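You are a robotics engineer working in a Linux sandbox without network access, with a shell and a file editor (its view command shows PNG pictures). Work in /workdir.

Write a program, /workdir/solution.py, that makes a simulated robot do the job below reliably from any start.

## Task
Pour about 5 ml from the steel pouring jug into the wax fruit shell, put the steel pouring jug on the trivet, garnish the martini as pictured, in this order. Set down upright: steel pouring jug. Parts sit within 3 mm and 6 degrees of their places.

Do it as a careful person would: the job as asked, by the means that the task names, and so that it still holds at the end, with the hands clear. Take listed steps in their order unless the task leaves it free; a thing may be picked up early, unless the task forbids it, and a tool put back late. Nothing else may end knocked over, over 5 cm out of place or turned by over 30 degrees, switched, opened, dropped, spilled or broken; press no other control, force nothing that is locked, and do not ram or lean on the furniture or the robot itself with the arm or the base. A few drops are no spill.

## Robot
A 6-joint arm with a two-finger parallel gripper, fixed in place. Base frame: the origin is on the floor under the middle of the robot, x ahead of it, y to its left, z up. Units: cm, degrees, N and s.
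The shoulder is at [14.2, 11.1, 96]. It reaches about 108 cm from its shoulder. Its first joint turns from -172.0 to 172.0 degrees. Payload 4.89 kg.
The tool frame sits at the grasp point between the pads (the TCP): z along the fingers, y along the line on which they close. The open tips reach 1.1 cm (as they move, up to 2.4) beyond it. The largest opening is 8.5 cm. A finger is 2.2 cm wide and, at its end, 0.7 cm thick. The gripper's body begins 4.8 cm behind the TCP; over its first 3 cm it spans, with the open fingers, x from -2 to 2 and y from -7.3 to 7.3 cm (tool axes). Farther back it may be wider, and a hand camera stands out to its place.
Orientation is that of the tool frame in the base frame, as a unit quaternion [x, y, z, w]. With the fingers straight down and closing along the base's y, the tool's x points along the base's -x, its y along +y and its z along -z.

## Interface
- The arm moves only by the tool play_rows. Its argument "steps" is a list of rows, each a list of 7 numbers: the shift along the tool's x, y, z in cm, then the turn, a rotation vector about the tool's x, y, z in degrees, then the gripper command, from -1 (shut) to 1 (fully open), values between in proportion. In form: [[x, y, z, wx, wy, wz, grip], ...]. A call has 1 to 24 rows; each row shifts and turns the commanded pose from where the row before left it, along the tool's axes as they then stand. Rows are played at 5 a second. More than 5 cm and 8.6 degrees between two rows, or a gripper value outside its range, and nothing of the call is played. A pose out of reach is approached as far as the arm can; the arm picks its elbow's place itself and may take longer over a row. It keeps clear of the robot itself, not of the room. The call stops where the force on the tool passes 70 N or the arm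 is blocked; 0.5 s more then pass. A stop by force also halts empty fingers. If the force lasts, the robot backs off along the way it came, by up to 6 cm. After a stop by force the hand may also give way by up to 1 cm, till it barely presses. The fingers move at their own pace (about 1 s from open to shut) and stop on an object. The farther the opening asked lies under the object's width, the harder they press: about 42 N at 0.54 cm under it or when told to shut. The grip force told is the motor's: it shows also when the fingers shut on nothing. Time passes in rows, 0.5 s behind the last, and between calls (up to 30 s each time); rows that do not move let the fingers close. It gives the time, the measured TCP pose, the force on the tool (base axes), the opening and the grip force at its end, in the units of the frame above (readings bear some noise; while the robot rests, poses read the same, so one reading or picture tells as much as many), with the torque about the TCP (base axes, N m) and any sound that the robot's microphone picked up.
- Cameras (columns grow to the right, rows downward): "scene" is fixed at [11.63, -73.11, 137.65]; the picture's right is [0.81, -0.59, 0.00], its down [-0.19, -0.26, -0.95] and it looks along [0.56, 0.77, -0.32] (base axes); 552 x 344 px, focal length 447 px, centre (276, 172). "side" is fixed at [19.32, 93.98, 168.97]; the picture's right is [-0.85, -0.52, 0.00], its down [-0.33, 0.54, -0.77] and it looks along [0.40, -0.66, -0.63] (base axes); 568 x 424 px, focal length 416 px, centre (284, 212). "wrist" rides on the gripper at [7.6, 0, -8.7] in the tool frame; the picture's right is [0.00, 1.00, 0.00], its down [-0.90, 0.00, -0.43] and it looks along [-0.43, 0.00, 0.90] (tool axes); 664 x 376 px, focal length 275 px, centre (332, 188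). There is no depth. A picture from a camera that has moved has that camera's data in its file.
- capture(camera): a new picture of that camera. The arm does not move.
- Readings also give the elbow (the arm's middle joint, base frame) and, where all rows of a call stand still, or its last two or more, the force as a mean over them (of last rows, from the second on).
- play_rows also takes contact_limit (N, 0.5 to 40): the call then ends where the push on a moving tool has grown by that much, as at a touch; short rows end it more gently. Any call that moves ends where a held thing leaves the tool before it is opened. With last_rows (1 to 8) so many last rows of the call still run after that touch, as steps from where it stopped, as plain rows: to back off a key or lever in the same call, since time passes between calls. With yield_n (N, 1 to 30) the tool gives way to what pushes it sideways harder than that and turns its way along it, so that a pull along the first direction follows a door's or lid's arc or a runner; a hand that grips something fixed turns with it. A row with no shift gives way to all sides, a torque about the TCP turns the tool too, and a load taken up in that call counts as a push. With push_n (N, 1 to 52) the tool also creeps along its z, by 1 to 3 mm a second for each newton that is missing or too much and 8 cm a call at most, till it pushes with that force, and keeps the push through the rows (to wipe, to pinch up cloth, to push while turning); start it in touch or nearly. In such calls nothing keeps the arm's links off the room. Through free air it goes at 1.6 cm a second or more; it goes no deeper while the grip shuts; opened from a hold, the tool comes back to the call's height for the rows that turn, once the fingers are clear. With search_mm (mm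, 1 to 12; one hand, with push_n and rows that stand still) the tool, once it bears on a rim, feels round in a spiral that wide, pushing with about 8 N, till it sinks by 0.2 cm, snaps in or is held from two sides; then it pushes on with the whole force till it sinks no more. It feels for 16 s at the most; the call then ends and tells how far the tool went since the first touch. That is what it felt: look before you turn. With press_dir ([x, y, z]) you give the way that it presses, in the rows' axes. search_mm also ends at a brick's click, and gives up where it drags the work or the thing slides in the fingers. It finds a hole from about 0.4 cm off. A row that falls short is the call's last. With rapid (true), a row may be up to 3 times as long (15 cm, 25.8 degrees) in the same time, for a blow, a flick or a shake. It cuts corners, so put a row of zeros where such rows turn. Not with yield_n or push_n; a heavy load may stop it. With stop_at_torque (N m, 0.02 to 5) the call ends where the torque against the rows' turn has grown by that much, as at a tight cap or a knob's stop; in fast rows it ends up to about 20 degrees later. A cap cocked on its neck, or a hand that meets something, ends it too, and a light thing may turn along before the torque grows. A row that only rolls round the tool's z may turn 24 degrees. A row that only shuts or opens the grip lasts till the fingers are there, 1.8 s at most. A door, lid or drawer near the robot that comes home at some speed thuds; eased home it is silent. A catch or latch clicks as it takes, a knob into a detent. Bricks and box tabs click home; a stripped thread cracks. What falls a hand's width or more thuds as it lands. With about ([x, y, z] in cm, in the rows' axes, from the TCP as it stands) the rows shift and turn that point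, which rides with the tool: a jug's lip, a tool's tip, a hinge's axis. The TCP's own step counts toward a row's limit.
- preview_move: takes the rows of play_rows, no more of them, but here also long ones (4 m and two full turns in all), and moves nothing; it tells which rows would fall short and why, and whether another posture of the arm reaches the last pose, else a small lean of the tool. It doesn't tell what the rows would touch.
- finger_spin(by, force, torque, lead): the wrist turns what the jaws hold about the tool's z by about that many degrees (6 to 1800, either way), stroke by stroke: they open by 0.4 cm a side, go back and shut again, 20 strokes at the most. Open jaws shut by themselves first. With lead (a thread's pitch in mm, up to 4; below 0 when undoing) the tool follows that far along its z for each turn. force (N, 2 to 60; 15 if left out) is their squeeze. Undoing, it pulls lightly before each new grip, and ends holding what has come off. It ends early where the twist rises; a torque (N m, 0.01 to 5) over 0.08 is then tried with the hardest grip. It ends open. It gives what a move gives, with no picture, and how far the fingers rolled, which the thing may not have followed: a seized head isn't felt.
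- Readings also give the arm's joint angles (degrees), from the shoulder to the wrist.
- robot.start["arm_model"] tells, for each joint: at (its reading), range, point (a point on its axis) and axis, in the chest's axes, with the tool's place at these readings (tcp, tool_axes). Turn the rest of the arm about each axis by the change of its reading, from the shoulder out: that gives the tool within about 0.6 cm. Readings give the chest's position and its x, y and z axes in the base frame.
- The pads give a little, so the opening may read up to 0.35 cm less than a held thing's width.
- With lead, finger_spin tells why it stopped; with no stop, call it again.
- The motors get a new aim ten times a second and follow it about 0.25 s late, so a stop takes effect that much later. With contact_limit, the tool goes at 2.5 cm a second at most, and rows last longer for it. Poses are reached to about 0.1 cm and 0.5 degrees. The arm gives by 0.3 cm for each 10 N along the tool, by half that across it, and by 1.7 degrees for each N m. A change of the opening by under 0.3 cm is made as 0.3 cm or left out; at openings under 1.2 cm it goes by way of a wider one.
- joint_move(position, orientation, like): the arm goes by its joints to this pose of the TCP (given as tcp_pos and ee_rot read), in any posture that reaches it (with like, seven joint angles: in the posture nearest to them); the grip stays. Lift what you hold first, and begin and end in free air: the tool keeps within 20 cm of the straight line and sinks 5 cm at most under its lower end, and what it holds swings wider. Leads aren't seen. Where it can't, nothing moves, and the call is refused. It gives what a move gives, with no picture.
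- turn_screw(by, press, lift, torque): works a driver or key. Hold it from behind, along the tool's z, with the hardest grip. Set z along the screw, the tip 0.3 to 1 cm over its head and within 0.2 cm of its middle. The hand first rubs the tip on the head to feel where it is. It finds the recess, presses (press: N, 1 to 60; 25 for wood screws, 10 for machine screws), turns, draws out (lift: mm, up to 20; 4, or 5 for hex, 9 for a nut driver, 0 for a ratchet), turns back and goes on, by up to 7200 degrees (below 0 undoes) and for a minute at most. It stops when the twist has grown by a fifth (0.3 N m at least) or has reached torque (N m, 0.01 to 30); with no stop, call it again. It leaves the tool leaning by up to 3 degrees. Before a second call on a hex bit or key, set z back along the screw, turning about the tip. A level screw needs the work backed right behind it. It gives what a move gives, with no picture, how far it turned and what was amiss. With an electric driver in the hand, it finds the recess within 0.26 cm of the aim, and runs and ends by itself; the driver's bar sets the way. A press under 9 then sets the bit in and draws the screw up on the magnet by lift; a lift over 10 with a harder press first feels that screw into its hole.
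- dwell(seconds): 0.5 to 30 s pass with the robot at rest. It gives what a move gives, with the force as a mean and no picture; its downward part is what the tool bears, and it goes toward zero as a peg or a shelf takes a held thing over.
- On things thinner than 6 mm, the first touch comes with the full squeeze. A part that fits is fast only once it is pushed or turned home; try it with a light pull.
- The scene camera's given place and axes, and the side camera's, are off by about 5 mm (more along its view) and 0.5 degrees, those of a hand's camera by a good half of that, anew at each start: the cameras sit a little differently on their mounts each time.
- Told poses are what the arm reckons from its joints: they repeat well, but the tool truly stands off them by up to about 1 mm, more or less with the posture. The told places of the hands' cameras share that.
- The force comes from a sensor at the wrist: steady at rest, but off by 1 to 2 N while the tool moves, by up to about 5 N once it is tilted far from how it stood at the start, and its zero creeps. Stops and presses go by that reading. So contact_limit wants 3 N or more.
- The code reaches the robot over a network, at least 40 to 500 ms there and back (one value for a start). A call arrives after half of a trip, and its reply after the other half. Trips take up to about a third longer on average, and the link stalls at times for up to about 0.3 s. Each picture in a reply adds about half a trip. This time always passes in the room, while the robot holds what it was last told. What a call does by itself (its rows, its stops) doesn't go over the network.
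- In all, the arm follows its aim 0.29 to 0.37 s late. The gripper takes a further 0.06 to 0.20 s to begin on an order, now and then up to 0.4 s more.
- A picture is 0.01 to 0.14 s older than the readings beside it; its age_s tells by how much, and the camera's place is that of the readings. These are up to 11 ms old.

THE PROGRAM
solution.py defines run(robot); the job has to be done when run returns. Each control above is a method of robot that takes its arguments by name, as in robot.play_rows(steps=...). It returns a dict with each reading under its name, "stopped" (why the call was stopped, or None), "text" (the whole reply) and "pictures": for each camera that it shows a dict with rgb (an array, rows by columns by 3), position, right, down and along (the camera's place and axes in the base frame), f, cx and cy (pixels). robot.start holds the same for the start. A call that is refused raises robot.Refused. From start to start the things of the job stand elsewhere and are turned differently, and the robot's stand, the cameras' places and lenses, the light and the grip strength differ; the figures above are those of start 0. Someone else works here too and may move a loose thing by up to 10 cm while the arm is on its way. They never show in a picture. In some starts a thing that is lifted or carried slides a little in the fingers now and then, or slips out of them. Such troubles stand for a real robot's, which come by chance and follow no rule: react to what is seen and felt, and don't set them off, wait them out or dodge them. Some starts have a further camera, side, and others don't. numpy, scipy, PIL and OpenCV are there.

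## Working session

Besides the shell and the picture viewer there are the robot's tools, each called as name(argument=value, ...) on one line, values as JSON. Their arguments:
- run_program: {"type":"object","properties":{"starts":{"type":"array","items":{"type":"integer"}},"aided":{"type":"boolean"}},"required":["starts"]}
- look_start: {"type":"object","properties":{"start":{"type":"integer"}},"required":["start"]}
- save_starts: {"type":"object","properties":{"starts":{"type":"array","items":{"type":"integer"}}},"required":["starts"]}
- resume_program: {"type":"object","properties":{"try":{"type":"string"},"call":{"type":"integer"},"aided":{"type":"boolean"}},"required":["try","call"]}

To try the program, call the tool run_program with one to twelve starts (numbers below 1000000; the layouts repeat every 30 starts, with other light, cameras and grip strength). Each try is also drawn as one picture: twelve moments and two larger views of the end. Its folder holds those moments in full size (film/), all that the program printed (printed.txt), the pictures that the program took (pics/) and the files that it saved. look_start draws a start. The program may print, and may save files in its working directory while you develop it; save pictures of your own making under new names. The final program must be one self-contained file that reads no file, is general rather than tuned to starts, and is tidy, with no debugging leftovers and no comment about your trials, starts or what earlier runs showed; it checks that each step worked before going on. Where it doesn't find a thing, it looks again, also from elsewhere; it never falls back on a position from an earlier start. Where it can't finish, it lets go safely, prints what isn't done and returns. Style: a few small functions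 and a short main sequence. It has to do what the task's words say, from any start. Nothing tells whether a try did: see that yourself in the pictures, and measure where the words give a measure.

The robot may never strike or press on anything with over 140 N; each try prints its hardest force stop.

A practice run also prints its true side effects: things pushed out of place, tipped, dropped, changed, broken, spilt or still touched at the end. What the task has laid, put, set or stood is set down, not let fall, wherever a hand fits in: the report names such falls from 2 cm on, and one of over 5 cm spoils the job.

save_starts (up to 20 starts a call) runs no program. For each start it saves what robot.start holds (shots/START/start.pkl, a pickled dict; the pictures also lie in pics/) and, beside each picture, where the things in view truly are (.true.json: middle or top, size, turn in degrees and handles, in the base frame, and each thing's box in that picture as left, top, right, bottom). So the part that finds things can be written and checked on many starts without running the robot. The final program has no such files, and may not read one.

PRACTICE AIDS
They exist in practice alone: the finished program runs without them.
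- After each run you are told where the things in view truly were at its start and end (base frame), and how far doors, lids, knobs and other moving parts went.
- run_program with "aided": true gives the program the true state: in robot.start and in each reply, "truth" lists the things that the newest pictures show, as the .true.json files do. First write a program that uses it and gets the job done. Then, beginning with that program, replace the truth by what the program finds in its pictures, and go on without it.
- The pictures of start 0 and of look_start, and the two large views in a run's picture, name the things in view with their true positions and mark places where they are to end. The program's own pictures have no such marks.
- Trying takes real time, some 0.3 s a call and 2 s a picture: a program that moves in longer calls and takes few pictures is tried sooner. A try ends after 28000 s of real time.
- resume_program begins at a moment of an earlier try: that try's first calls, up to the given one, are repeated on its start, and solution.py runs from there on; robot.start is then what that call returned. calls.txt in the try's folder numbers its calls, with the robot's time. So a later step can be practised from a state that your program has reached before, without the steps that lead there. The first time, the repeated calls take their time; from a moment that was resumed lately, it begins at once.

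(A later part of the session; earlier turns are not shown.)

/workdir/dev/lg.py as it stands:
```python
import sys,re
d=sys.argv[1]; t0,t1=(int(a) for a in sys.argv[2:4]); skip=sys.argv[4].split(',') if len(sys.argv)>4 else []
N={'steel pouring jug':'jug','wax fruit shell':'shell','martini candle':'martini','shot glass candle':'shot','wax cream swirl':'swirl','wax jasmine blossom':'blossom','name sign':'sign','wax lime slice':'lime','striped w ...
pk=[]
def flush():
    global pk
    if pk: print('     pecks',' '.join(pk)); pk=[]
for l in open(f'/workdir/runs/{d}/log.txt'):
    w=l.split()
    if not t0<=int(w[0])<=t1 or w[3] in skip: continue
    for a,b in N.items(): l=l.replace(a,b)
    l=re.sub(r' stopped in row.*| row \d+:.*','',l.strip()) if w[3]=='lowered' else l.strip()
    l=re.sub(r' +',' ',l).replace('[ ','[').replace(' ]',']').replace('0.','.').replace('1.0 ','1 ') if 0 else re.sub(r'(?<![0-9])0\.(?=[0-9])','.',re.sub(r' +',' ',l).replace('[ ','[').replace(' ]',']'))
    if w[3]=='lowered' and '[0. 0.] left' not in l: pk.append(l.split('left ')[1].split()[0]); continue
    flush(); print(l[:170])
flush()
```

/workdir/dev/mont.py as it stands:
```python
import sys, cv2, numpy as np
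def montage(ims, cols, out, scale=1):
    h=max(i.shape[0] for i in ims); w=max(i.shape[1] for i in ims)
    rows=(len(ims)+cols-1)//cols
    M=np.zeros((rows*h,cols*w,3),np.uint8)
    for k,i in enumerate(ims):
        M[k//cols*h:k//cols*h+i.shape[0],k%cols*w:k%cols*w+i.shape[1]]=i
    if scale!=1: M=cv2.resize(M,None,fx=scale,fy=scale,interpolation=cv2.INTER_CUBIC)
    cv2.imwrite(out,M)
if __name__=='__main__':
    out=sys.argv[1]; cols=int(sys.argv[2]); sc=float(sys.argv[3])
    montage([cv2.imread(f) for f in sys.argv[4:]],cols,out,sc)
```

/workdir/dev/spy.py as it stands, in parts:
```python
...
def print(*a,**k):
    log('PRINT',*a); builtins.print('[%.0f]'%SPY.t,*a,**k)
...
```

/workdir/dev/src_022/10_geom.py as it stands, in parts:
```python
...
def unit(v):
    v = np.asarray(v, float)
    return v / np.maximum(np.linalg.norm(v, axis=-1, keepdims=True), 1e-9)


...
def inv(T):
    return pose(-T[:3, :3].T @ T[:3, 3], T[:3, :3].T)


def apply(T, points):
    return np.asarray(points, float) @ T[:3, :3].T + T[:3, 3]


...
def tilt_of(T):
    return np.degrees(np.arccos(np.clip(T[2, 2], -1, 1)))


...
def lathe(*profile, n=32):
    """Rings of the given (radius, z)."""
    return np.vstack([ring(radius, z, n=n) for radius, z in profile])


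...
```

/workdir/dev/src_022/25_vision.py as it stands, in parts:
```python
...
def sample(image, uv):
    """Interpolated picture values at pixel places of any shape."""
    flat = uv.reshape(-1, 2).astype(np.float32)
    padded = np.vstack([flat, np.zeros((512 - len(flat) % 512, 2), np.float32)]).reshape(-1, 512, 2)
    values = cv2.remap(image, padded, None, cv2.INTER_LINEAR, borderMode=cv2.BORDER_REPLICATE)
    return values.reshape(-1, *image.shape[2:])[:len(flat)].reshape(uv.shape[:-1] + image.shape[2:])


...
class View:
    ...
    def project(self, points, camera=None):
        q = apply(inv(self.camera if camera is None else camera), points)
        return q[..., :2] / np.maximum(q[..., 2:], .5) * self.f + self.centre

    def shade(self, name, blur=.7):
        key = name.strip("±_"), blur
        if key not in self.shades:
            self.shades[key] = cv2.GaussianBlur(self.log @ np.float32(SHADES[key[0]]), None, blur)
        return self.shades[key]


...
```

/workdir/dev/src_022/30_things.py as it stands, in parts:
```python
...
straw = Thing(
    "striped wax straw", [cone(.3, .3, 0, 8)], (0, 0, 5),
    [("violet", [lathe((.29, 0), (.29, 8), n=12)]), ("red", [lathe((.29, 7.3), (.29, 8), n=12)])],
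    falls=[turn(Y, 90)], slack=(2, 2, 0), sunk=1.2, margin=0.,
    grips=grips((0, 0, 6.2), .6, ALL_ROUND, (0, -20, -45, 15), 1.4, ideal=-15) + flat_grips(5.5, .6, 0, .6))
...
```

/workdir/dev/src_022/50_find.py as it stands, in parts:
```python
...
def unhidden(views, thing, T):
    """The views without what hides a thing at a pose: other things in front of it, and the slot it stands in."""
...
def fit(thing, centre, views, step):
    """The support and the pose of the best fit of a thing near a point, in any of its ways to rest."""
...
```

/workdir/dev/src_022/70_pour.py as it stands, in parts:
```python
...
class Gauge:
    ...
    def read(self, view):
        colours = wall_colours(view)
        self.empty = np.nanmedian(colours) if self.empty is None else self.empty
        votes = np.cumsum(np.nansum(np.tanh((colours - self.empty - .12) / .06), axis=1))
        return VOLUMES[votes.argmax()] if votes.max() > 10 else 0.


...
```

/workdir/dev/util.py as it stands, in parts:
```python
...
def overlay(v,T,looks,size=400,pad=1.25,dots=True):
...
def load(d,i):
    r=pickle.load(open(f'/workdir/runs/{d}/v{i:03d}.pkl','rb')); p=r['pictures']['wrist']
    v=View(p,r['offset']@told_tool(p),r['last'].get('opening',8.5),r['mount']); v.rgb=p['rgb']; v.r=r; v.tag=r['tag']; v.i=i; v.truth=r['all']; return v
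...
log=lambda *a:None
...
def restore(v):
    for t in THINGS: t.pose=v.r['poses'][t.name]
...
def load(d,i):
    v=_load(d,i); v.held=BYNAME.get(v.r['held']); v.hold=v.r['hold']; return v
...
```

```bash
cd /workdir && python dev/lg.py 022_start18 470 2000 note,steered,refit,heel | head -30; tail -5 runs/022_start18/printed.txt; grep -h -B4 -A3 "left the tool" runs/0{17,19,20,21}_start*/log.txt | cut -c1-170 | head -70; grep -l "left the tool" runs/*/log.txt
```

```text
475 v77 c250 sounded sign -.01 .77 [-.04 .02 -.01]
     pecks 9.00
489 v79 c259 TRIAL sign 5 -.10
495 v80 c262 sounded sign .02 .77 [-0. .05 -0.]
     pecks 9.00
508 v80 c269 STOP stopped in row 9: the held thing left the tool; the commanded pose is now the measured one None 4.45 .10
508 v80 c269 PRINT the arm was held up on its way
518 v83 c277 inspect sign .33 [.56 1.46 1.08] 88.13
    ~~~~^^^^^^^^^^^^^^^^^
  File "solution.py", line 1407, in trials
    locate(arm, thing); grip, width, yaw = plan(arm, thing, thing.seat); pick(arm, thing, grip, width)
                        ^^^^^^^^^^^^^^^^
TypeError: cannot unpack non-iterable NoneType object
 628 v123 c369 inspect wax cream swirl 0.36 [-0.05  0.3  -1.3 ] 0.00
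 628 v123 c369 plan wax cream swirl 0.97 [ -0.   -0.   -2.8  -0.    0.  -15. ] [ 3.3 75. ]
 637 v126 c376 refit wax cream swirl 0.52 [ 0.02 -0.02  0.    0.   -0.    0.84] 3
 642 v126 c378 gripped wax cream swirl [ 0.   -0.01 -0.02  0.1   0.05  0.39] 3.15 24.90 [-0.4  0.1 -0.2]
 644 v126 c379 STOP stopped in row 4: the held thing left the tool; the commanded pose is now the measured one None 2.66 0.10
 644 v126 c379 PRINT the wax cream swirl did not come up
 651 v129 c387 inspect wax cream swirl 0.29 [ 0.03 -0.03  0.  ] 0.00
 658 v132 c393 sweep wax cream swirl [ 0.56 49.65 -7.22 91.  ] [  0.22  36.22 -15.11  91.95]
--
 616 v147 c352 inspect name sign 0.92 [-0.05 -0.08 -0.  ] 0.34
 616 v147 c352 plan name sign 1.71 [-0.84  0.   -4.26  0.   30.    0.  ] [0.3 0. ]
 624 v150 c359 refit name sign 0.62 [ 0.03  0.03 -0.   -0.05 -0.04 -0.07] 3
 628 v150 c361 gripped name sign [-0.01 -0.01 -0.01 -0.02  0.12 -0.02] 0.29 25.90 [-1.1 -0.2  0.6]
 629 v150 c362 STOP stopped in row 5: the held thing left the tool; the commanded pose is now the measured one None 0.00 24.80
 629 v150 c362 PRINT the name sign did not come up
 638 v153 c370 inspect name sign 0.79 [ 0.05 -0.88  0.  ] 0.54
 638 v153 c370 plan name sign 1.68 [-0.84  0.   -4.26  0.   30.    0.  ] [0.3 0. ]
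--
 213 v43 c87 plan shot glass candle 1.51 [  0.78   0.    -5.38   0.   -45.     0.  ] [  4.2 180. ]
 220 v45 c92 refit shot glass candle 0.73 [ 0.09  0.01  0.01 -0.1  -1.41 -0.  ] 2
 226 v45 c94 gripped shot glass candle [ 0.02 -0.03 -0.01  0.11 -0.04  0.21] 4.20 19.10 [-0.3  2.7  1.4]
 228 v45 c95 lifted 4.20 18.90 [-0.4  3.4 -0.8]
 231 v46 c97 STOP stopped in row 8: the held thing left the tool; the commanded pose is now the measured one None 3.53 0.10
 231 v46 c97 PRINT the arm was held up on its way
 235 v46 c99 STEP assemble martini candle
 243 v49 c105 inspect martini candle 0.78 [ 0.04 -0.    0.  ] 0.00
--
 562 v138 c343 plan name sign 1.60 [  -0.84   -0.     -4.26  -46.59   -0.   -173.87] [0.3 0. ]
 570 v141 c350 refit name sign 0.73 [-0.    0.12 -0.    1.3  -0.   -0.35] 3
 574 v141 c352 gripped name sign [-0.03  0.04  0.03  0.1  -0.11 -0.27] 0.29 29.40 [0.  2.  0.9]
 575 v141 c353 lifted 0.29 29.70 [ 0.2  1.6 -0.3]
 578 v142 c355 STOP stopped in row 7: the held thing left the tool; the commanded pose is now the measured one None 0.00 26.00
 578 v142 c355 PRINT the arm was held up on its way
 585 v145 c363 inspect name sign 0.25 [-2.75 -1.15  1.55] 88.89
 590 v148 c369 sweep name sign [ 0.4  51.09 24.74 91.55] [ 0.4  47.74 29.97 91.72]
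--
 654 v171 c424 plan wax lime slice 0.76 [-0.    0.   -4.09  0.    0.    0.  ] [  0.6 180. ]
 663 v174 c431 refit wax lime slice 0.72 [-0.02  0.01  0.    0.24 -0.   -2.32] 3
 666 v174 c433 gripped wax lime slice [-0.02 -0.01  0.06  0.   -0.27  0.21] 0.60 33.20 [-0.3  0.2  0.5]
 668 v174 c434 lifted 0.60 33.00 [-0.3 -0.1 -0.4]
 670 v175 c436 STOP stopped in row 7: the held thing left the tool; the commanded pose is now the measured one None 0.00 27.90
 670 v175 c436 PRINT the arm was held up on its way
 678 v178 c444 inspect wax lime slice 0.00 [-1.69 -0.34  0.  ] 0.00
 684 v181 c450 sweep wax lime slice [ 0.38 44.72 50.59 92.4 ] [ 0.14 65.01 29.37 91.7 ]
runs/019_start13/log.txt
runs/019_start14/log.txt
runs/020_start26/log.txt
runs/021_start24/log.txt
runs/022_start12/log.txt
runs/022_start16/log.txt
runs/022_start18/log.txt
runs/022_start21/log.txt
runs/022_start25/log.txt
```

```bash
cd /workdir && cat dev/util.py; cat dev/i9.py; cat dev/sm.py
```

```text
import sys,pickle,glob,time,json,os
sys.path.insert(0,'/workdir/dev')
from mont import montage
from scipy.spatial.distance import cdist
for _f in sorted(glob.glob('/workdir/src/[1-8]*.py')): exec(open(_f).read())
np.set_printoptions(precision=3,suppress=True,linewidth=200)
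def loadv(d,tag=None):
    V=[]
    for f in sorted(glob.glob(f'/workdir/runs/{d}/v*.pkl')):
        r=pickle.load(open(f,'rb')); c=r['pictures']['wrist']
        if tag and r['tag']!=tag: continue
        R=np.array([c['right'],c['down'],c['along']]).T; u,_,vt=np.linalg.svd(R)
        V.append(dict(C=pose(c['position'],u@vt),rgb=c['rgb'],r=r,tag=r['tag'],truth=r.get('all')))
    return V
def prj(C,P):
    q=apply(inv(C),P); return q[...,:2]/q[...,2:]*275+[331.5,187.5]
def ortho(v,T,xr,yr,k,D=np.eye(4)):
    x,y=np.meshgrid(np.arange(*xr,1/k),np.arange(yr[1],yr[0],-1/k))
    u=prj(v['C']@D,apply(T,np.dstack([x,y,0*x]))).astype(np.float32)
    return cv2.remap(v['rgb'][...,::-1].copy(),u[...,0],u[...,1],cv2.INTER_CUBIC)
def grid(im,xr,yr,k,s=1):
    im=im.copy()
    for x in np.arange(np.ceil(xr[0]),xr[1],s):
        for y in np.arange(np.ceil(yr[0]),yr[1],s):
            cv2.circle(im,(int(round((x-xr[0])*k)),int(round((yr[1]-y)*k))),2 if x%5==0 and y%5==0 else 1,(0,0,255) if x==0 or y==0 else (0,255,0),-1)
    return im
def views_of(d,tag=None,mount=None):
    out=[]
    for v in loadv(d,tag):
        r=v['r']; L=r.get('last') or dict(tcp_pos=(v['C']@inv(MOUNT))[:3,3],opening=8.5); w=View(r['pictures']['wrist'],pose(L['tcp_pos'],told_tool(r['pictures']['wrist'])[:3,:3]),L['opening'],MOUNT if mount is None else mount); w.rgb=v['rgb']; w.truth=v['truth'] or {t['name']:t for t in r.get('truth',[])}; w.tag=v['tag']; out.append(w)
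    return out
def vortho(v,T,xr,yr,k):
    x,y=np.meshgrid(np.arange(*xr,1/k),np.arange(yr[1],yr[0],-1/k))
    u=v.project(apply(T,np.dstack([x,y,0*x]))).astype(np.float32)
    return cv2.remap(v.rgb[...,::-1].copy(),u[...,0],u[...,1],cv2.INTER_CUBIC)
def overlay(v,T,looks,size=400,pad=1.25,dots=True):
    P=np.vstack([p for _,ps in looks for p in ps]); u=v.project(apply(T,P)); c=(u.max(0)+u.min(0))/2; k=size/max((u.max(0)-u.min(0)).max()*pad,40)
    M=np.array([[-k,0,size/2+k*c[0]],[0,-k,size/2+k*c[1]]])
    im=cv2.warpAffine(v.rgb[...,::-1].copy(),M,(size,size),flags=cv2.INTER_CUBIC)
    im=(255*(im/255)**.8).astype(np.uint8)
    if dots:
      for _,sh,p,n,uv in edges(v,T,looks):
        o,cl=edge_offsets(v,sh,n,uv,2)
        for a,b,g in zip(uv,o,cl):
            cv2.circle(im,tuple((16*(M[:,:2]@a+M[:,2])).round().astype(int)),20,(0,255,0) if g>.4 and abs(b)<1 else (0,0,255),-1,cv2.LINE_AA,4)
    return im
def report(looks,T,V):
    for sh,ps in looks:
        A=[];b=[];w=[]
        for v in V:
            for _,s,p,n,uv in edges(v,T,[(sh,ps)]):
                o,cl=edge_offsets(v,s,n,uv,2.5); J=np.einsum('nk,nkj->nj',n,motion(lambda D:v.project(apply(T@D,p)))[...,:3])
                z=apply(inv(v.camera),apply(T,p))[:,2]
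                A.append(np.c_[J,275/z]);b.append(o);w.append(cl)
        if not A: continue
        A,b,w=map(np.concatenate,(A,b,w)); x=np.zeros(4)
        for s in (2,1,.7,.5,.5):
            W=w/(1+((b-A@x)/s)**2)**2; x=np.linalg.solve(A.T*W@A+np.eye(4),A.T@(W*b))
        print('   ',sh,'at',ps[0].mean(0).round(2),'shift',x[:3],'grow %.3f'%x[3],'support %.2f'%np.mean(w*(abs(b-A@x)<1)),'rms %.2f'%np.sqrt(np.sum(W*(b-A@x)**2)/W.sum()))
def rounded(a,b,r,z,c=(0,0)):
    p=ring(r,z,n=24); return p+np.sign(p*[1,1,0]+[1e-6,1e-6,0])*[a-r,b-r,0]+[*c,0]
def fitmodel(make,par,sets,slack,reaches=(6,5,4,3,3,2,2,2),pr=.3,fixed=()):
    """make(**par)->looks; sets: list of [T,views]; optimises par and poses (pieces keep vertex identity)"""
    names=[k for k in par if k not in fixed]; par=dict(par); p0=dict(par); T0=[s[0] for s in sets]
    for reach in reaches:
        L=make(**par); Ld=[make(**{**par,k:par[k]+.01}) for k in names]
        A=[];b=[];w=[]; n=len(names)+6*len(sets)
        for si,(T,V) in enumerate(sets):
            for v in V:
                for li,(sh,ps) in enumerate(L):
                    E=[e for e in edges(v,T,L) if e[0]==li]
                    if not E: continue
                    p,nr,uv=E[0][2:]
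                    allp=np.vstack(ps); D=cdist(p,allp); idx=np.argsort(D,1)[:,:2]; wd=1/(np.take_along_axis(D,idx,1)+1e-6); wd/=wd.sum(1,keepdims=True)
                    J=np.zeros((len(p),n))
                    for j,l2 in enumerate(Ld):
                        dp=((np.vstack(l2[li][1])-allp)[idx]*wd[...,None]).sum(1)
                        J[:,j]=np.sum(nr*(v.project(apply(T,p+dp))-uv),1)*100
                    J[:,len(names)+6*si:len(names)+6*si+6]=np.einsum('nk,nkj->nj',nr,motion(lambda D:v.project(apply(T@D,p))))
                    o,cl=edge_offsets(v,sh,nr,uv,reach); A.append(J);b.append(o);w.append(cl)
        A,b,w=map(np.concatenate,(A,b,w)); sl=[slack]*len(sets) if np.ndim(slack)==1 else slack
        prior=1/np.maximum(np.r_[[pr]*len(names),np.ravel(sl)],1e-4)**2
        sofar=np.r_[[par[k]-p0[k] for k in names],np.ravel([step_of(inv(a)@s[0]) for a,s in zip(T0,sets)])]; x=np.zeros(n)
        for s in reach*np.array([.8,.6,.4,.3,.3]):
            W=w/(1+((b-A@x)/s)**2)**2; x=np.linalg.solve(A.T*W@A+np.diag(prior),A.T@(W*b)-prior*sofar)
        for j,k in enumerate(names): par[k]+=x[j]
        for si,s in enumerate(sets): s[0]=s[0]@nudge(x[len(names)+6*si:][:6])
    print({k:round(float(v),3) for k,v in par.items()},'support %.2f'%np.mean(w*(abs(b-A@x)<1)))
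    for a,s in zip(T0,sets): print('   ',step_of(inv(a)@s[0]))
    return par
def BOARD_(bx=-6,by=1,br=3.9,sx=6,sy=3,sr=1.93,hx=.9,hy=-4.1,hr=.25,lx=7.6,ly=-4.2,ll=2.63,lw=.21):
    return [('±brown',[rounded(12,7,1.5,1.8)]),('dark',[ring(br,1.8,(bx,by))]),('dark',[ring(sr,1.8,(sx,sy))]),('dark',[ring(hr,1.8,(hx,hy))]),('dark',[block((lx-ll,lx+ll),(ly-lw,ly+lw),[1.8])])]


def load(d,i):
    r=pickle.load(open(f'/workdir/runs/{d}/v{i:03d}.pkl','rb')); p=r['pictures']['wrist']
    v=View(p,r['offset']@told_tool(p),r['last'].get('opening',8.5),r['mount']); v.rgb=p['rgb']; v.r=r; v.tag=r['tag']; v.i=i; v.truth=r['all']; return v
def loadall(d,pre=''):
    out=[]
    for f in sorted(glob.glob(f'/workdir/runs/{d}/v*.pkl')):
        r=pickle.load(open(f,'rb'))
        if 'wrist' in r['pictures'] and r['tag'].startswith(pre): out.append(load(d,int(f[-7:-4])))
    return out
log=lambda *a:None
BYNAME={t.name:t for t in THINGS}
def restore(v):
    for t in THINGS: t.pose=v.r['poses'][t.name]
_load=load
def load(d,i):
    v=_load(d,i); v.held=BYNAME.get(v.r['held']); v.hold=v.r['hold']; return v
def truepose(v,th):
    t=v.truth[th.name]; P=pose(t['centre'])@turn(Z,t['yaw'])@shift(z=-t['size'][2]/2)
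    return P@shift(2.15) if th is jug else P@turn(Z,90) if th is lime else P
def draw(v,items,k=1,crop=None):
    im=cv2.resize((255*(v.rgb[...,::-1]/255)**.8).astype(np.uint8),None,fx=k,fy=k,interpolation=cv2.INTER_CUBIC)
    for T,looks,col in items:
        for _,sh,p,n,uv in edges(v,T,looks,4):
            for a in uv: cv2.circle(im,tuple((16*((a+.5)*k-.5)).round().astype(int)),14,col,-1,cv2.LINE_AA,4)
    if crop is not None: im=im[int(crop[1]*k):int(crop[3]*k),int(crop[0]*k):int(crop[2]*k)].copy()
    cv2.putText(im,str(v.i),(5,18),0,.6,(0,0,255),2); return im
exec(open('dev/util.py').read())
ims=[]
for d,name,ids in [('021_start24','name sign',(143,144,145)),('021_start24','name sign',(152,153,154)),('021_start24','wax lime slice',(191,192,193))]:
    V=[load(d,i) for i in ids]; restore(V[-1]); th=BYNAME[name]; t=V[-1].truth[name]
    s,T=fit(th,np.array(t['centre']),V,.36); print(t,s,apply(T,[0,0,2]),tilt_of(T),T[:3,2])
    for v in V: ims.append(overlay(v,T,th.side_looks or th.looks,330,2))
montage(ims,3,'dev/m.png')
import sys,re,glob
N={'steel pouring jug':'jug','wax fruit shell':'shell','martini candle':'martini','shot glass candle':'shot','wax cream swirl':'swirl','wax jasmine blossom':'blossom','name sign':'sign','wax lime slice':'lime','striped wax straw':'straw','serving board':'board'}
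for d in sorted(glob.glob(f'/workdir/runs/{sys.argv[1]}_start*'),key=lambda s:int(s.split('start')[-1])):
    if len(sys.argv)>2 and d.split('start')[-1] not in sys.argv[2:]: continue
    out=d.split('_')[-1][5:]+':'; pk=0; nod=None
    for l in open(d+'/log.txt'):
        for a,b in N.items(): l=l.replace(a,b)
        w=l.split()
        if w[3] not in ('lowered','steered','sounded','stem','heel') and pk: out+=' p%d'%pk; pk=0
        if w[3]=='STEP': out+=(' %sml'%nod if nod else '')+(' |%s %s'%(w[0],w[-1]) if w[4]!='stand_up' else ''); nod=None
        elif w[3]=='lowered': pk+=1
        elif w[3]=='nod': nod=w[-1]
        elif w[3]=='PRINT' and w[4]!='Not': out+=' !'+' '.join(w[5:])
        elif w[3]=='STOP': out+=' STOP'
        elif w[3]=='sweep' and int(w[0])>150: out+=' sw'
    print(out,'end',w[0])
```

```bash
cd /workdir && cat > dev/s1.py <<'E'
exec(open('dev/util.py').read())
ims=[]
for d,ids in [('022_start6',(93,94,95)),('022_start6',(158,159,160)),('022_start28',(109+2,112,113)),('022_start28',(128,129,130))]:
    V=[load(d,i) for i in ids]; restore(V[-1]); th=straw; t=V[-1].truth[th.name]
    s,T=fit(th,np.array(t['centre']),V,.36); print(t,s,apply(T,[0,0,4]),tilt_of(T),T[:3,2])
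    for v in unhidden(V,th,T): ims.append(overlay(v,T,th.looks,330,1.2))
montage(ims,6,'dev/m.png')
E
python dev/s1.py
```

```text
{'name': 'striped wax straw', 'centre': [69.3, 41.0, 94.2], 'size': [0.6, 0.6, 8.0], 'yaw': -90.0, 'tilt': 0, 'foot_top_z': [90.2, 98.2]} 0.29672210208610095 [69.299 41.151 94.199] 1.4681124534681396 [ 0.009 -0.024  1.   ]
{'name': 'striped wax straw', 'centre': [63.0, 8.4, 109.3], 'size': [0.6, 0.6, 8.0], 'yaw': 149.0, 'tilt': 180, 'foot_top_z': [105.3, 113.3]} 0.3396671969845821 [ 63.061   8.483 109.203] 0.7165313805349609 [ 0.011 -0.007  1.   ]
{'name': 'striped wax straw', 'centre': [50.2, 43.0, 91.7], 'size': [0.6, 0.6, 8.0], 'yaw': 99.0, 'tilt': 90, 'foot_top_z': [91.3, 92.1]} 0.5477926275103362 [50.231 42.982 91.915] 88.3650851928021 [-0.987 -0.161  0.029]
{'name': 'striped wax straw', 'centre': [61.4, 30.4, 109.3], 'size': [0.6, 0.6, 8.0], 'yaw': -16.0, 'tilt': 0, 'foot_top_z': [105.3, 113.3]} 0.3858137766520182 [ 61.409  30.271 109.266] 0.92449166632745 [0.007 0.014 1.   ]
```

View /workdir/dev/m.png

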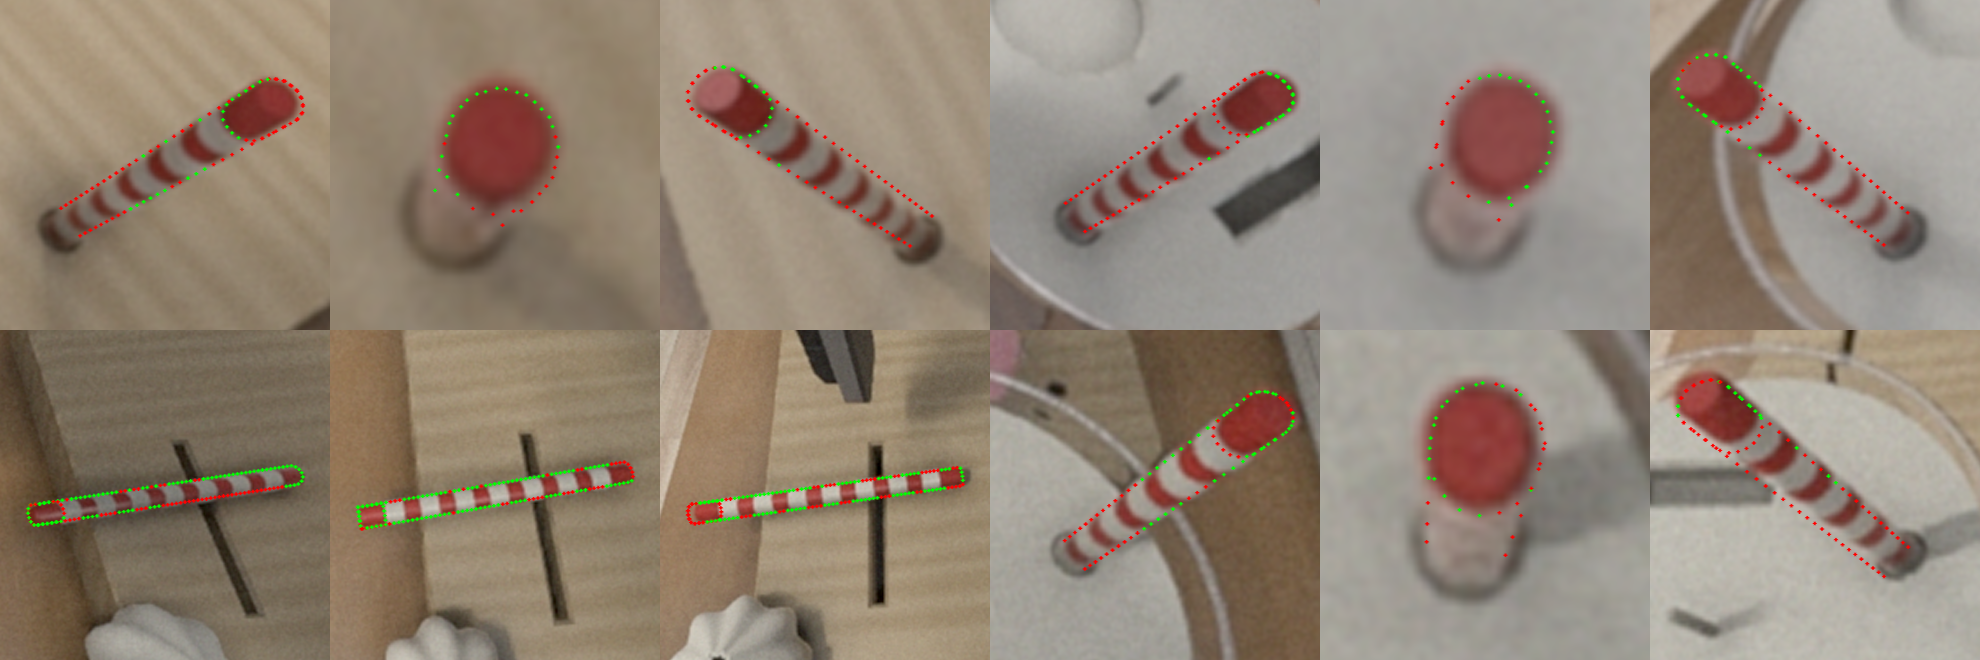

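```bash
cd /workdir && cat > dev/s2.py <<'E'
exec(open('dev/util.py').read())
for d,ids in [('022_start28',(117,118,119)),('022_start6',(147,148,149)),('022_start16',(136,137,138))]:
    V=[load(d,i) for i in ids]; restore(V[-1]); th=straw; t=V[-1].truth[th.name]
    s,T=fit(th,np.array(t['centre']),V,.36)
    for v in V:
        z=np.arange(-.5,8.5,.02); eye=apply(inv(T),v.camera[:3,3]); n=unit(eye*[1,1,0])*.29
        p=sample(v.shade('red'),v.project(apply(T,np.outer(z,Z)+n))); m=(np.percentile(p,10)+np.percentile(p,90))/2
        e=z[1:][np.diff(p>m)!=0]; print(len(e),(e-(e[1]+e[-2])/2+4).round(2))
E
python dev/s2.py
```

```text
16 [-0.03  0.65  1.23  1.67  2.25  2.69  3.27  3.69  4.37  4.61  5.53  5.57  6.33  6.71  7.35  8.13]
16 [-0.05  0.67  1.25  1.69  2.27  2.69  3.29  3.71  4.31  4.73  5.31  5.73  6.33  6.73  7.33  8.03]
16 [-0.11  0.71  1.31  1.71  2.33  2.71  3.31  3.73  4.31  4.73  5.31  5.73  6.31  6.73  7.29  7.97]
16 [0.04 0.7  1.32 1.68 2.3  2.7  3.3  3.7  4.3  4.7  5.3  5.7  6.3  6.7  7.3  8.02]
14 [0.82 1.2  1.82 2.2  2.8  3.2  3.8  4.2  4.78 5.2  5.8  6.2  6.8  7.5 ]
16 [-0.    0.68  1.3   1.68  2.3   2.68  3.3   3.7   4.3   4.7   5.32  5.7   6.32  6.7   7.32  7.96]
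16 [-0.1   0.68  1.28  1.68  2.3   2.66  3.3   3.66  4.3   4.66  5.32  5.66  6.32  6.68  7.32  7.92]
16 [-0.02  0.7   1.28  1.68  2.28  2.68  3.28  3.68  4.3   4.68  5.3   5.68  6.3   6.68  7.3   7.98]
16 [0.01 0.69 1.27 1.69 2.27 2.69 3.27 3.69 4.29 4.67 5.31 5.67 6.31 6.67 7.31 7.93]
```

```bash
cd /workdir && cat > dev/s3.py <<'E'
exec(open('dev/util.py').read())
import re
def cases(name,runs):
    for f in sorted(glob.glob('runs/0*_start*/log.txt')):
        d=f.split('/')[1]
        if d[:3] not in runs: continue
        for l in open(f):
            w=l.split()
            if w[3]=='inspect' and name in l: yield d,int(w[1][1:])
if __name__=='__main__':
  bands=[lathe((.29,a),(.29,b),n=12) for a,b in [(0,.7),*[(k+.3,k+.7) for k in range(1,7)],(7.3,8)]]
  whole=lathe((.29,0),(.29,8),n=12)
  cands={'old':straw.looks,'red':[('red',bands)],'red+v':[('red',bands),('violet',[whole])],'top+':[('red',bands[-1:]),('red',bands[:-1])]}
  R={k:[] for k in cands}
  for d,i in cases('straw',('021','022')):
    V=[load(d,k) for k in (i-2,i-1,i)]; restore(V[-1]); t=V[-1].truth.get(straw.name)
    if not t or (sample(V[1].free,V[1].project(np.array([t['centre']])))<.5).any(): continue
    out=''
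    for k,L in cands.items():
        straw.looks=L; s,T=fit(straw,np.array(t['centre'])+[.3,-.3,1.],V,.34); e=apply(T,[0,0,4])-t['centre']
        R[k].append([s,np.linalg.norm(e[:2]),t['tilt']%180>15,t['centre'][2]>100]); out+=' | %.2f %s %.0f'%(s,e.round(2),tilt_of(T))
    print(d,i,t['tilt'],out,flush=True)
  for k,r in R.items():
    r=np.array(r)
    for nm,m in (('stand',(r[:,2]==0)&(r[:,3]==0)),('seated',r[:,3]==1),('lying',r[:,2]==1)): print(k,nm,m.sum(),np.percentile(r[m,0],[0,20,50]),np.percentile(r[m,1],[50,80,100]))
E
time OMP_NUM_THREADS=1 python dev/s3.py | tail -60 | cut -c1-200
```

```text
021_start3 195 0  | 0.48 [ 0.04  0.02 -0.05] 1 | 0.65 [ 0.06  0.03 -0.05] 0 | 0.50 [ 0.06  0.02 -0.05] 0 | 0.60 [ 0.06  0.03 -0.05] 0
021_start4 163 0  | 0.51 [-0.05  0.1  -0.  ] 0 | 0.61 [-0.06  0.08 -0.  ] 0 | 0.56 [-0.06  0.09 -0.  ] 0 | 0.59 [-0.05  0.08 -0.  ] 0
021_start4 174 0  | 0.37 [ 0.02  0.08 -0.07] 0 | 0.63 [ 0.01  0.04 -0.07] 0 | 0.46 [ 0.01  0.05 -0.07] 0 | 0.58 [ 0.01  0.04 -0.07] 0
022_start11 112 0  | 0.63 [-0.13  0.14 -0.  ] 1 | 0.63 [-0.11  0.18 -0.  ] 0 | 0.60 [-0.12  0.18 -0.  ] 0 | 0.62 [-0.11  0.18 -0.  ] 0
022_start11 119 90  | 0.58 [0.05 0.16 0.1 ] 90 | 0.75 [0.04 0.15 0.09] 89 | 0.67 [0.04 0.16 0.1 ] 89 | 0.73 [0.04 0.16 0.09] 89
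022_start11 129 180  | 0.40 [-0.06  0.15 -0.08] 1 | 0.57 [-0.05  0.17 -0.08] 0 | 0.43 [-0.05  0.17 -0.08] 1 | 0.51 [-0.05  0.17 -0.08] 0
022_start12 98 0  | 0.35 [-0.03 -0.06 -0.  ] 2 | 0.57 [ 0.05 -0.12 -0.  ] 1 | 0.37 [ 0.04 -0.12 -0.  ] 1 | 0.60 [ 0.05 -0.12 -0.  ] 1
022_start12 104 90  | 0.50 [ 0.   -0.01  0.06] 91 | 0.63 [0.43 0.84 0.05] 90 | 0.51 [-0.44 -0.96  0.05] 90 | 0.62 [0.43 0.84 0.05] 90
022_start12 114 180  | 0.47 [ 0.06 -0.15 -0.09] 0 | 0.67 [ 0.04 -0.14 -0.09] 0 | 0.47 [ 0.03 -0.14 -0.09] 0 | 0.63 [ 0.04 -0.14 -0.09] 0
022_start16 132 0  | 0.46 [-0.05  0.02 -0.  ] 1 | 0.46 [ 0.07  0.02 -0.  ] 1 | 0.40 [ 0.07  0.01 -0.  ] 1 | 0.46 [ 0.08  0.02 -0.  ] 1
022_start16 138 90  | 0.48 [-0.02  0.07  0.03] 90 | 0.60 [0.82 0.65 0.03] 89 | 0.51 [0.82 0.66 0.03] 89 | 0.59 [-0.81 -0.51  0.05] 91
022_start16 152 90  | 0.49 [-0.04  0.03 -0.04] 90 | 0.51 [-0.79 -0.51 -0.02] 90 | 0.48 [-0.78 -0.51 -0.03] 90 | 0.51 [-0.79 -0.51 -0.02] 90
022_start19 107 0  | 0.54 [-0.05 -0.01 -0.  ] 0 | 0.65 [-0.03 -0.02 -0.  ] 0 | 0.52 [-0.04 -0.02 -0.  ] 0 | 0.64 [-0.03 -0.02 -0.  ] 0
022_start19 114 90  | 0.61 [-0.04  0.06  0.05] 91 | 0.62 [0.81 0.63 0.04] 90 | 0.56 [0.8  0.63 0.04] 90 | 0.63 [0.81 0.63 0.04] 90
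022_start19 128 90  | 0.71 [-0.02 -0.1  -0.03] 90 | 0.75 [ 0.07 -0.04 -0.01] 90 | 0.74 [ 0.07 -0.04 -0.02] 90 | 0.76 [ 0.07 -0.04 -0.01] 90
022_start2 106 0  | 0.59 [-0.03  0.06 -0.  ] 0 | 0.66 [-0.02  0.05 -0.  ] 0 | 0.59 [-0.03  0.05 -0.  ] 0 | 0.62 [-0.02  0.05 -0.  ] 0
022_start2 113 90  | 0.64 [-0.07  0.04  0.15] 91 | 0.76 [-0.04  0.06  0.16] 91 | 0.69 [-0.04  0.06  0.17] 91 | 0.75 [-0.04  0.06  0.15] 91
022_start2 155 180  | 0.49 [-0.04  0.11 -0.  ] 1 | 0.68 [-0.02  0.11 -0.  ] 0 | 0.52 [-0.02  0.11 -0.  ] 0 | 0.66 [-0.01  0.11 -0.  ] 0
022_start21 128 5  | 0.32 [ 0.05 -0.05 -0.01] 4 | 0.41 [ 0.08 -0.09 -0.01] 4 | 0.34 [ 0.07 -0.09 -0.01] 4 | 0.41 [ 0.08 -0.09 -0.01] 4
022_start21 134 5  | 0.34 [ 0.03 -0.05 -0.01] 4 | 0.37 [ 0.05 -0.05 -0.01] 4 | 0.34 [ 0.03 -0.05 -0.01] 4 | 0.37 [ 0.05 -0.05 -0.01] 4
022_start21 141 90  | 0.61 [ 0.07 -0.03 -0.13] 91 | 0.67 [ 0.12 -0.05 -0.09] 91 | 0.64 [ 0.12 -0.04 -0.1 ] 91 | 0.66 [ 0.12 -0.05 -0.1 ] 91
022_start21 147 90  | 0.48 [-0.05 -0.1  -0.15] 90 | 0.61 [-0.   -0.09 -0.11] 90 | 0.55 [-0.   -0.09 -0.13] 91 | 0.62 [-0.   -0.09 -0.11] 90
022_start23 128 0  | 0.53 [ 0.25 -0.17 -0.  ] 1 | 0.64 [ 0.24 -0.13 -0.  ] 0 | 0.53 [ 0.24 -0.13 -0.  ] 0 | 0.63 [ 0.24 -0.13 -0.  ] 0
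022_start23 135 111  | 0.58 [0.24 0.27 0.19] 111 | 0.61 [ 0.27 -0.26  0.23] 106 | 0.69 [ 0.2  -0.2   0.02] 69 | 0.60 [ 0.27 -0.27  0.24] 106
022_start23 141 111  | 0.53 [ 0.15 -0.59 -0.18] 69 | 0.53 [ 0.29 -0.25  0.32] 75 | 0.54 [0.29 0.81 0.37] 111 | 0.53 [ 0.29 -0.26  0.34] 75
022_start23 144 111  | 0.49 [ 0.14 -0.57 -0.13] 69 | 0.52 [ 0.28 -0.25  0.33] 75 | 0.51 [0.28 0.8  0.4 ] 111 | 0.52 [ 0.28 -0.25  0.33] 74
022_start25 117 0  | 0.50 [ 0.05 -0.01 -0.  ] 1 | 0.61 [ 0.06 -0.09 -0.  ] 0 | 0.46 [ 0.06 -0.08 -0.  ] 0 | 0.62 [ 0.06 -0.09 -0.  ] 0
022_start25 123 90  | 0.61 [0.05 0.   0.11] 89 | 0.72 [0.06 0.01 0.08] 90 | 0.64 [0.06 0.01 0.09] 90 | 0.71 [0.06 0.01 0.08] 90
022_start25 129 90  | 0.57 [0.07 0.   0.15] 90 | 0.72 [ 0.06 -0.    0.15] 89 | 0.63 [ 0.07 -0.    0.14] 89 | 0.73 [ 0.07 -0.    0.13] 89
022_start25 139 0  | 0.43 [-0.08 -0.05 -0.06] 0 | 0.54 [-0.07 -0.05 -0.06] 0 | 0.45 [-0.07 -0.05 -0.06] 0 | 0.52 [-0.06 -0.06 -0.06] 0
022_start28 101 0  | 0.46 [ 0.05 -0.08 -0.  ] 1 | 0.47 [ 0.05 -0.06 -0.  ] 0 | 0.46 [ 0.05 -0.07 -0.  ] 1 | 0.46 [ 0.05 -0.06 -0.  ] 0
022_start28 107 90  | 0.57 [ 0.08  0.02 -0.01] 89 | 0.65 [ 0.09 -0.01  0.1 ] 91 | 0.59 [0.08 0.   0.06] 91 | 0.63 [ 0.09 -0.01  0.09] 89
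022_start28 113 90  | 0.53 [ 0.02 -0.03  0.26] 92 | 0.64 [ 0.06 -0.02  0.2 ] 90 | 0.48 [-0.93 -0.18  0.23] 90 | 0.62 [ 0.06 -0.03  0.19] 90
022_start28 119 90  | 0.52 [ 0.05  0.02 -0.01] 89 | 0.60 [ 0.09 -0.03  0.13] 91 | 0.56 [ 0.08 -0.01  0.08] 91 | 0.59 [ 0.09 -0.03  0.13] 90
022_start28 130 0  | 0.38 [ 0.01 -0.13 -0.03] 1 | 0.41 [ 0.06 -0.09 -0.03] 0 | 0.39 [ 0.06 -0.09 -0.03] 0 | 0.39 [ 0.06 -0.09 -0.03] 0
022_start29 100 0  | 0.35 [ 0.03 -0.06 -0.  ] 0 | 0.48 [-0.   -0.06 -0.  ] 1 | 0.33 [ 0.03 -0.06 -0.  ] 1 | 0.49 [-0.   -0.06 -0.  ] 1
022_start29 106 0  | 0.34 [ 0.01 -0.04 -0.  ] 1 | 0.50 [-0.   -0.03 -0.  ] 1 | 0.35 [ 0.   -0.03 -0.  ] 1 | 0.52 [-0.02 -0.03 -0.  ] 1
022_start29 113 90  | 0.56 [-0.04 -0.04 -0.02] 91 | 0.70 [-0.02 -0.06 -0.04] 90 | 0.61 [-0.02 -0.06 -0.04] 90 | 0.69 [-0.02 -0.06 -0.04] 90
022_start29 119 90  | 0.52 [-0.01 -0.02  0.05] 91 | 0.52 [ 0.52 -0.89  0.01] 90 | 0.49 [-0.53  0.81  0.03] 90 | 0.53 [-0.53  0.81  0.  ] 90
022_start29 170 90  | 0.51 [-0.07  0.   -0.24] 95 | 0.75 [ 0.   -0.05  0.23] 96 | 0.65 [-0.03 -0.03  0.07] 96 | 0.76 [ 0.   -0.05  0.22] 96
022_start29 176 90  | 0.45 [-0.23 -0.17  0.04] 90 | 0.40 [0.87 0.46 0.01] 90 | 0.43 [-0.89 -0.51  0.02] 90 | 0.39 [0.87 0.46 0.  ] 90
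022_start6 95 0  | 0.31 [ 0.01  0.16 -0.  ] 2 | 0.40 [ 0.01  0.08 -0.  ] 0 | 0.28 [ 0.01  0.09 -0.  ] 1 | 0.41 [ 0.02  0.08 -0.  ] 0
022_start6 104 0  | 0.31 [-0.05  0.18 -0.  ] 1 | 0.42 [-0.    0.08 -0.  ] 1 | 0.30 [ 0.    0.09 -0.  ] 1 | 0.45 [-0.   0.1 -0. ] 0
022_start6 122 0  | 0.29 [ 0.    0.13 -0.  ] 1 | 0.39 [-0.    0.08 -0.  ] 1 | 0.29 [ 0.01  0.09 -0.  ] 1 | 0.38 [ 0.01  0.09 -0.  ] 0
022_start6 125 0  | 0.29 [ 0.02  0.13 -0.  ] 1 | 0.42 [ 0.01  0.08 -0.  ] 0 | 0.34 [ 0.01  0.09 -0.  ] 1 | 0.43 [ 0.01  0.09 -0.  ] 0
022_start6 143 0  | 0.34 [-0.03  0.19 -0.  ] 2 | 0.43 [ 0.01  0.09 -0.  ] 1 | 0.32 [ 0.01  0.09 -0.  ] 1 | 0.47 [ 0.01  0.09 -0.  ] 0
022_start6 149 90  | 0.46 [-0.44  0.89  0.04] 90 | 0.63 [ 0.38 -0.86  0.04] 90 | 0.54 [ 0.38 -0.86  0.04] 90 | 0.63 [ 0.38 -0.86  0.04] 90
022_start6 160 180  | 0.34 [ 0.06  0.08 -0.1 ] 1 | 0.51 [ 0.14  0.06 -0.1 ] 0 | 0.39 [ 0.15  0.06 -0.1 ] 0 | 0.49 [ 0.14  0.06 -0.1 ] 0
old stand 30 [0.28  0.311 0.349] [0.09  0.133 0.302]
old seated 14 [0.341 0.377 0.433] [0.09  0.121 0.162]
old lying 22 [0.451 0.487 0.532] [0.075 0.261 0.99 ]
red stand 30 [0.307 0.406 0.483] [0.082 0.116 0.317]
red seated 14 [0.41  0.532 0.622] [0.092 0.125 0.177]
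red lying 22 [0.399 0.542 0.63 ] [0.143 0.939 1.048]
red+v stand 30 [0.284 0.33  0.363] [0.086 0.108 0.276]
red+v seated 14 [0.388 0.409 0.454] [0.091 0.126 0.179]
red+v lying 22 [0.426 0.509 0.563] [0.22  0.963 1.06 ]
top+ stand 30 [0.366 0.441 0.478] [0.083 0.109 0.272]
top+ seated 14 [0.391 0.511 0.59 ] [0.091 0.124 0.177]
top+ lying 22 [0.391 0.544 0.625] [0.143 0.939 1.025]
real	1m34.903s
user	1m34.511s
sys	0m0.216s
```

```bash
cd /workdir && cat > dev/s1.py <<'E'
exec(open('dev/util.py').read())
ims=[]
bands=[lathe((.29,a),(.29,b),n=12) for a,b in [(0,.7),*[(k+.3,k+.7) for k in range(1,7)],(7.3,8)]]
straw.looks=[('red',bands[-1:]),('red',bands[:-1])]
for d,ids in [('022_start6',(93,94,95)),('022_start21',(132,133,134)),('022_start28',(128,129,130)),('022_start16',(130,131,132))]:
    V=[load(d,i) for i in ids]; restore(V[-1]); th=straw; t=V[-1].truth[th.name]
    s,T=fit(th,np.array(t['centre']),V,.36); print(t,s,apply(T,[0,0,4]),tilt_of(T),T[:3,2])
    for v in unhidden(V,th,T): ims.append(overlay(v,T,th.looks,330,1.2))
montage(ims,6,'dev/m.png')
E
python dev/s1.py
```

```text
{'name': 'striped wax straw', 'centre': [69.3, 41.0, 94.2], 'size': [0.6, 0.6, 8.0], 'yaw': -90.0, 'tilt': 0, 'foot_top_z': [90.2, 98.2]} 0.43337607665025457 [69.319 41.074 94.2  ] 0.3165546284373324 [-0.004  0.004  1.   ]
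{'name': 'striped wax straw', 'centre': [74.7, 41.2, 94.2], 'size': [0.6, 0.6, 8.0], 'yaw': -89.0, 'tilt': 5, 'foot_top_z': [90.2, 98.2]} 0.1283059445106321 [74.492 41.511 91.549] 83.3508737202685 [ 0.065 -0.991  0.116]
{'name': 'striped wax straw', 'centre': [61.4, 30.4, 109.3], 'size': [0.6, 0.6, 8.0], 'yaw': -16.0, 'tilt': 0, 'foot_top_z': [105.3, 113.3]} 0.40489204473716695 [ 61.463  30.312 109.267] 0.41624037880339493 [-0.002  0.007  1.   ]
{'name': 'striped wax straw', 'centre': [66.5, 40.1, 94.2], 'size': [0.6, 0.6, 8.0], 'yaw': -91.0, 'tilt': 0, 'foot_top_z': [90.2, 98.2]} 0.4649161897539123 [66.58  40.117 94.199] 0.9073964437973486 [-0.016 -0.     1.   ]
```

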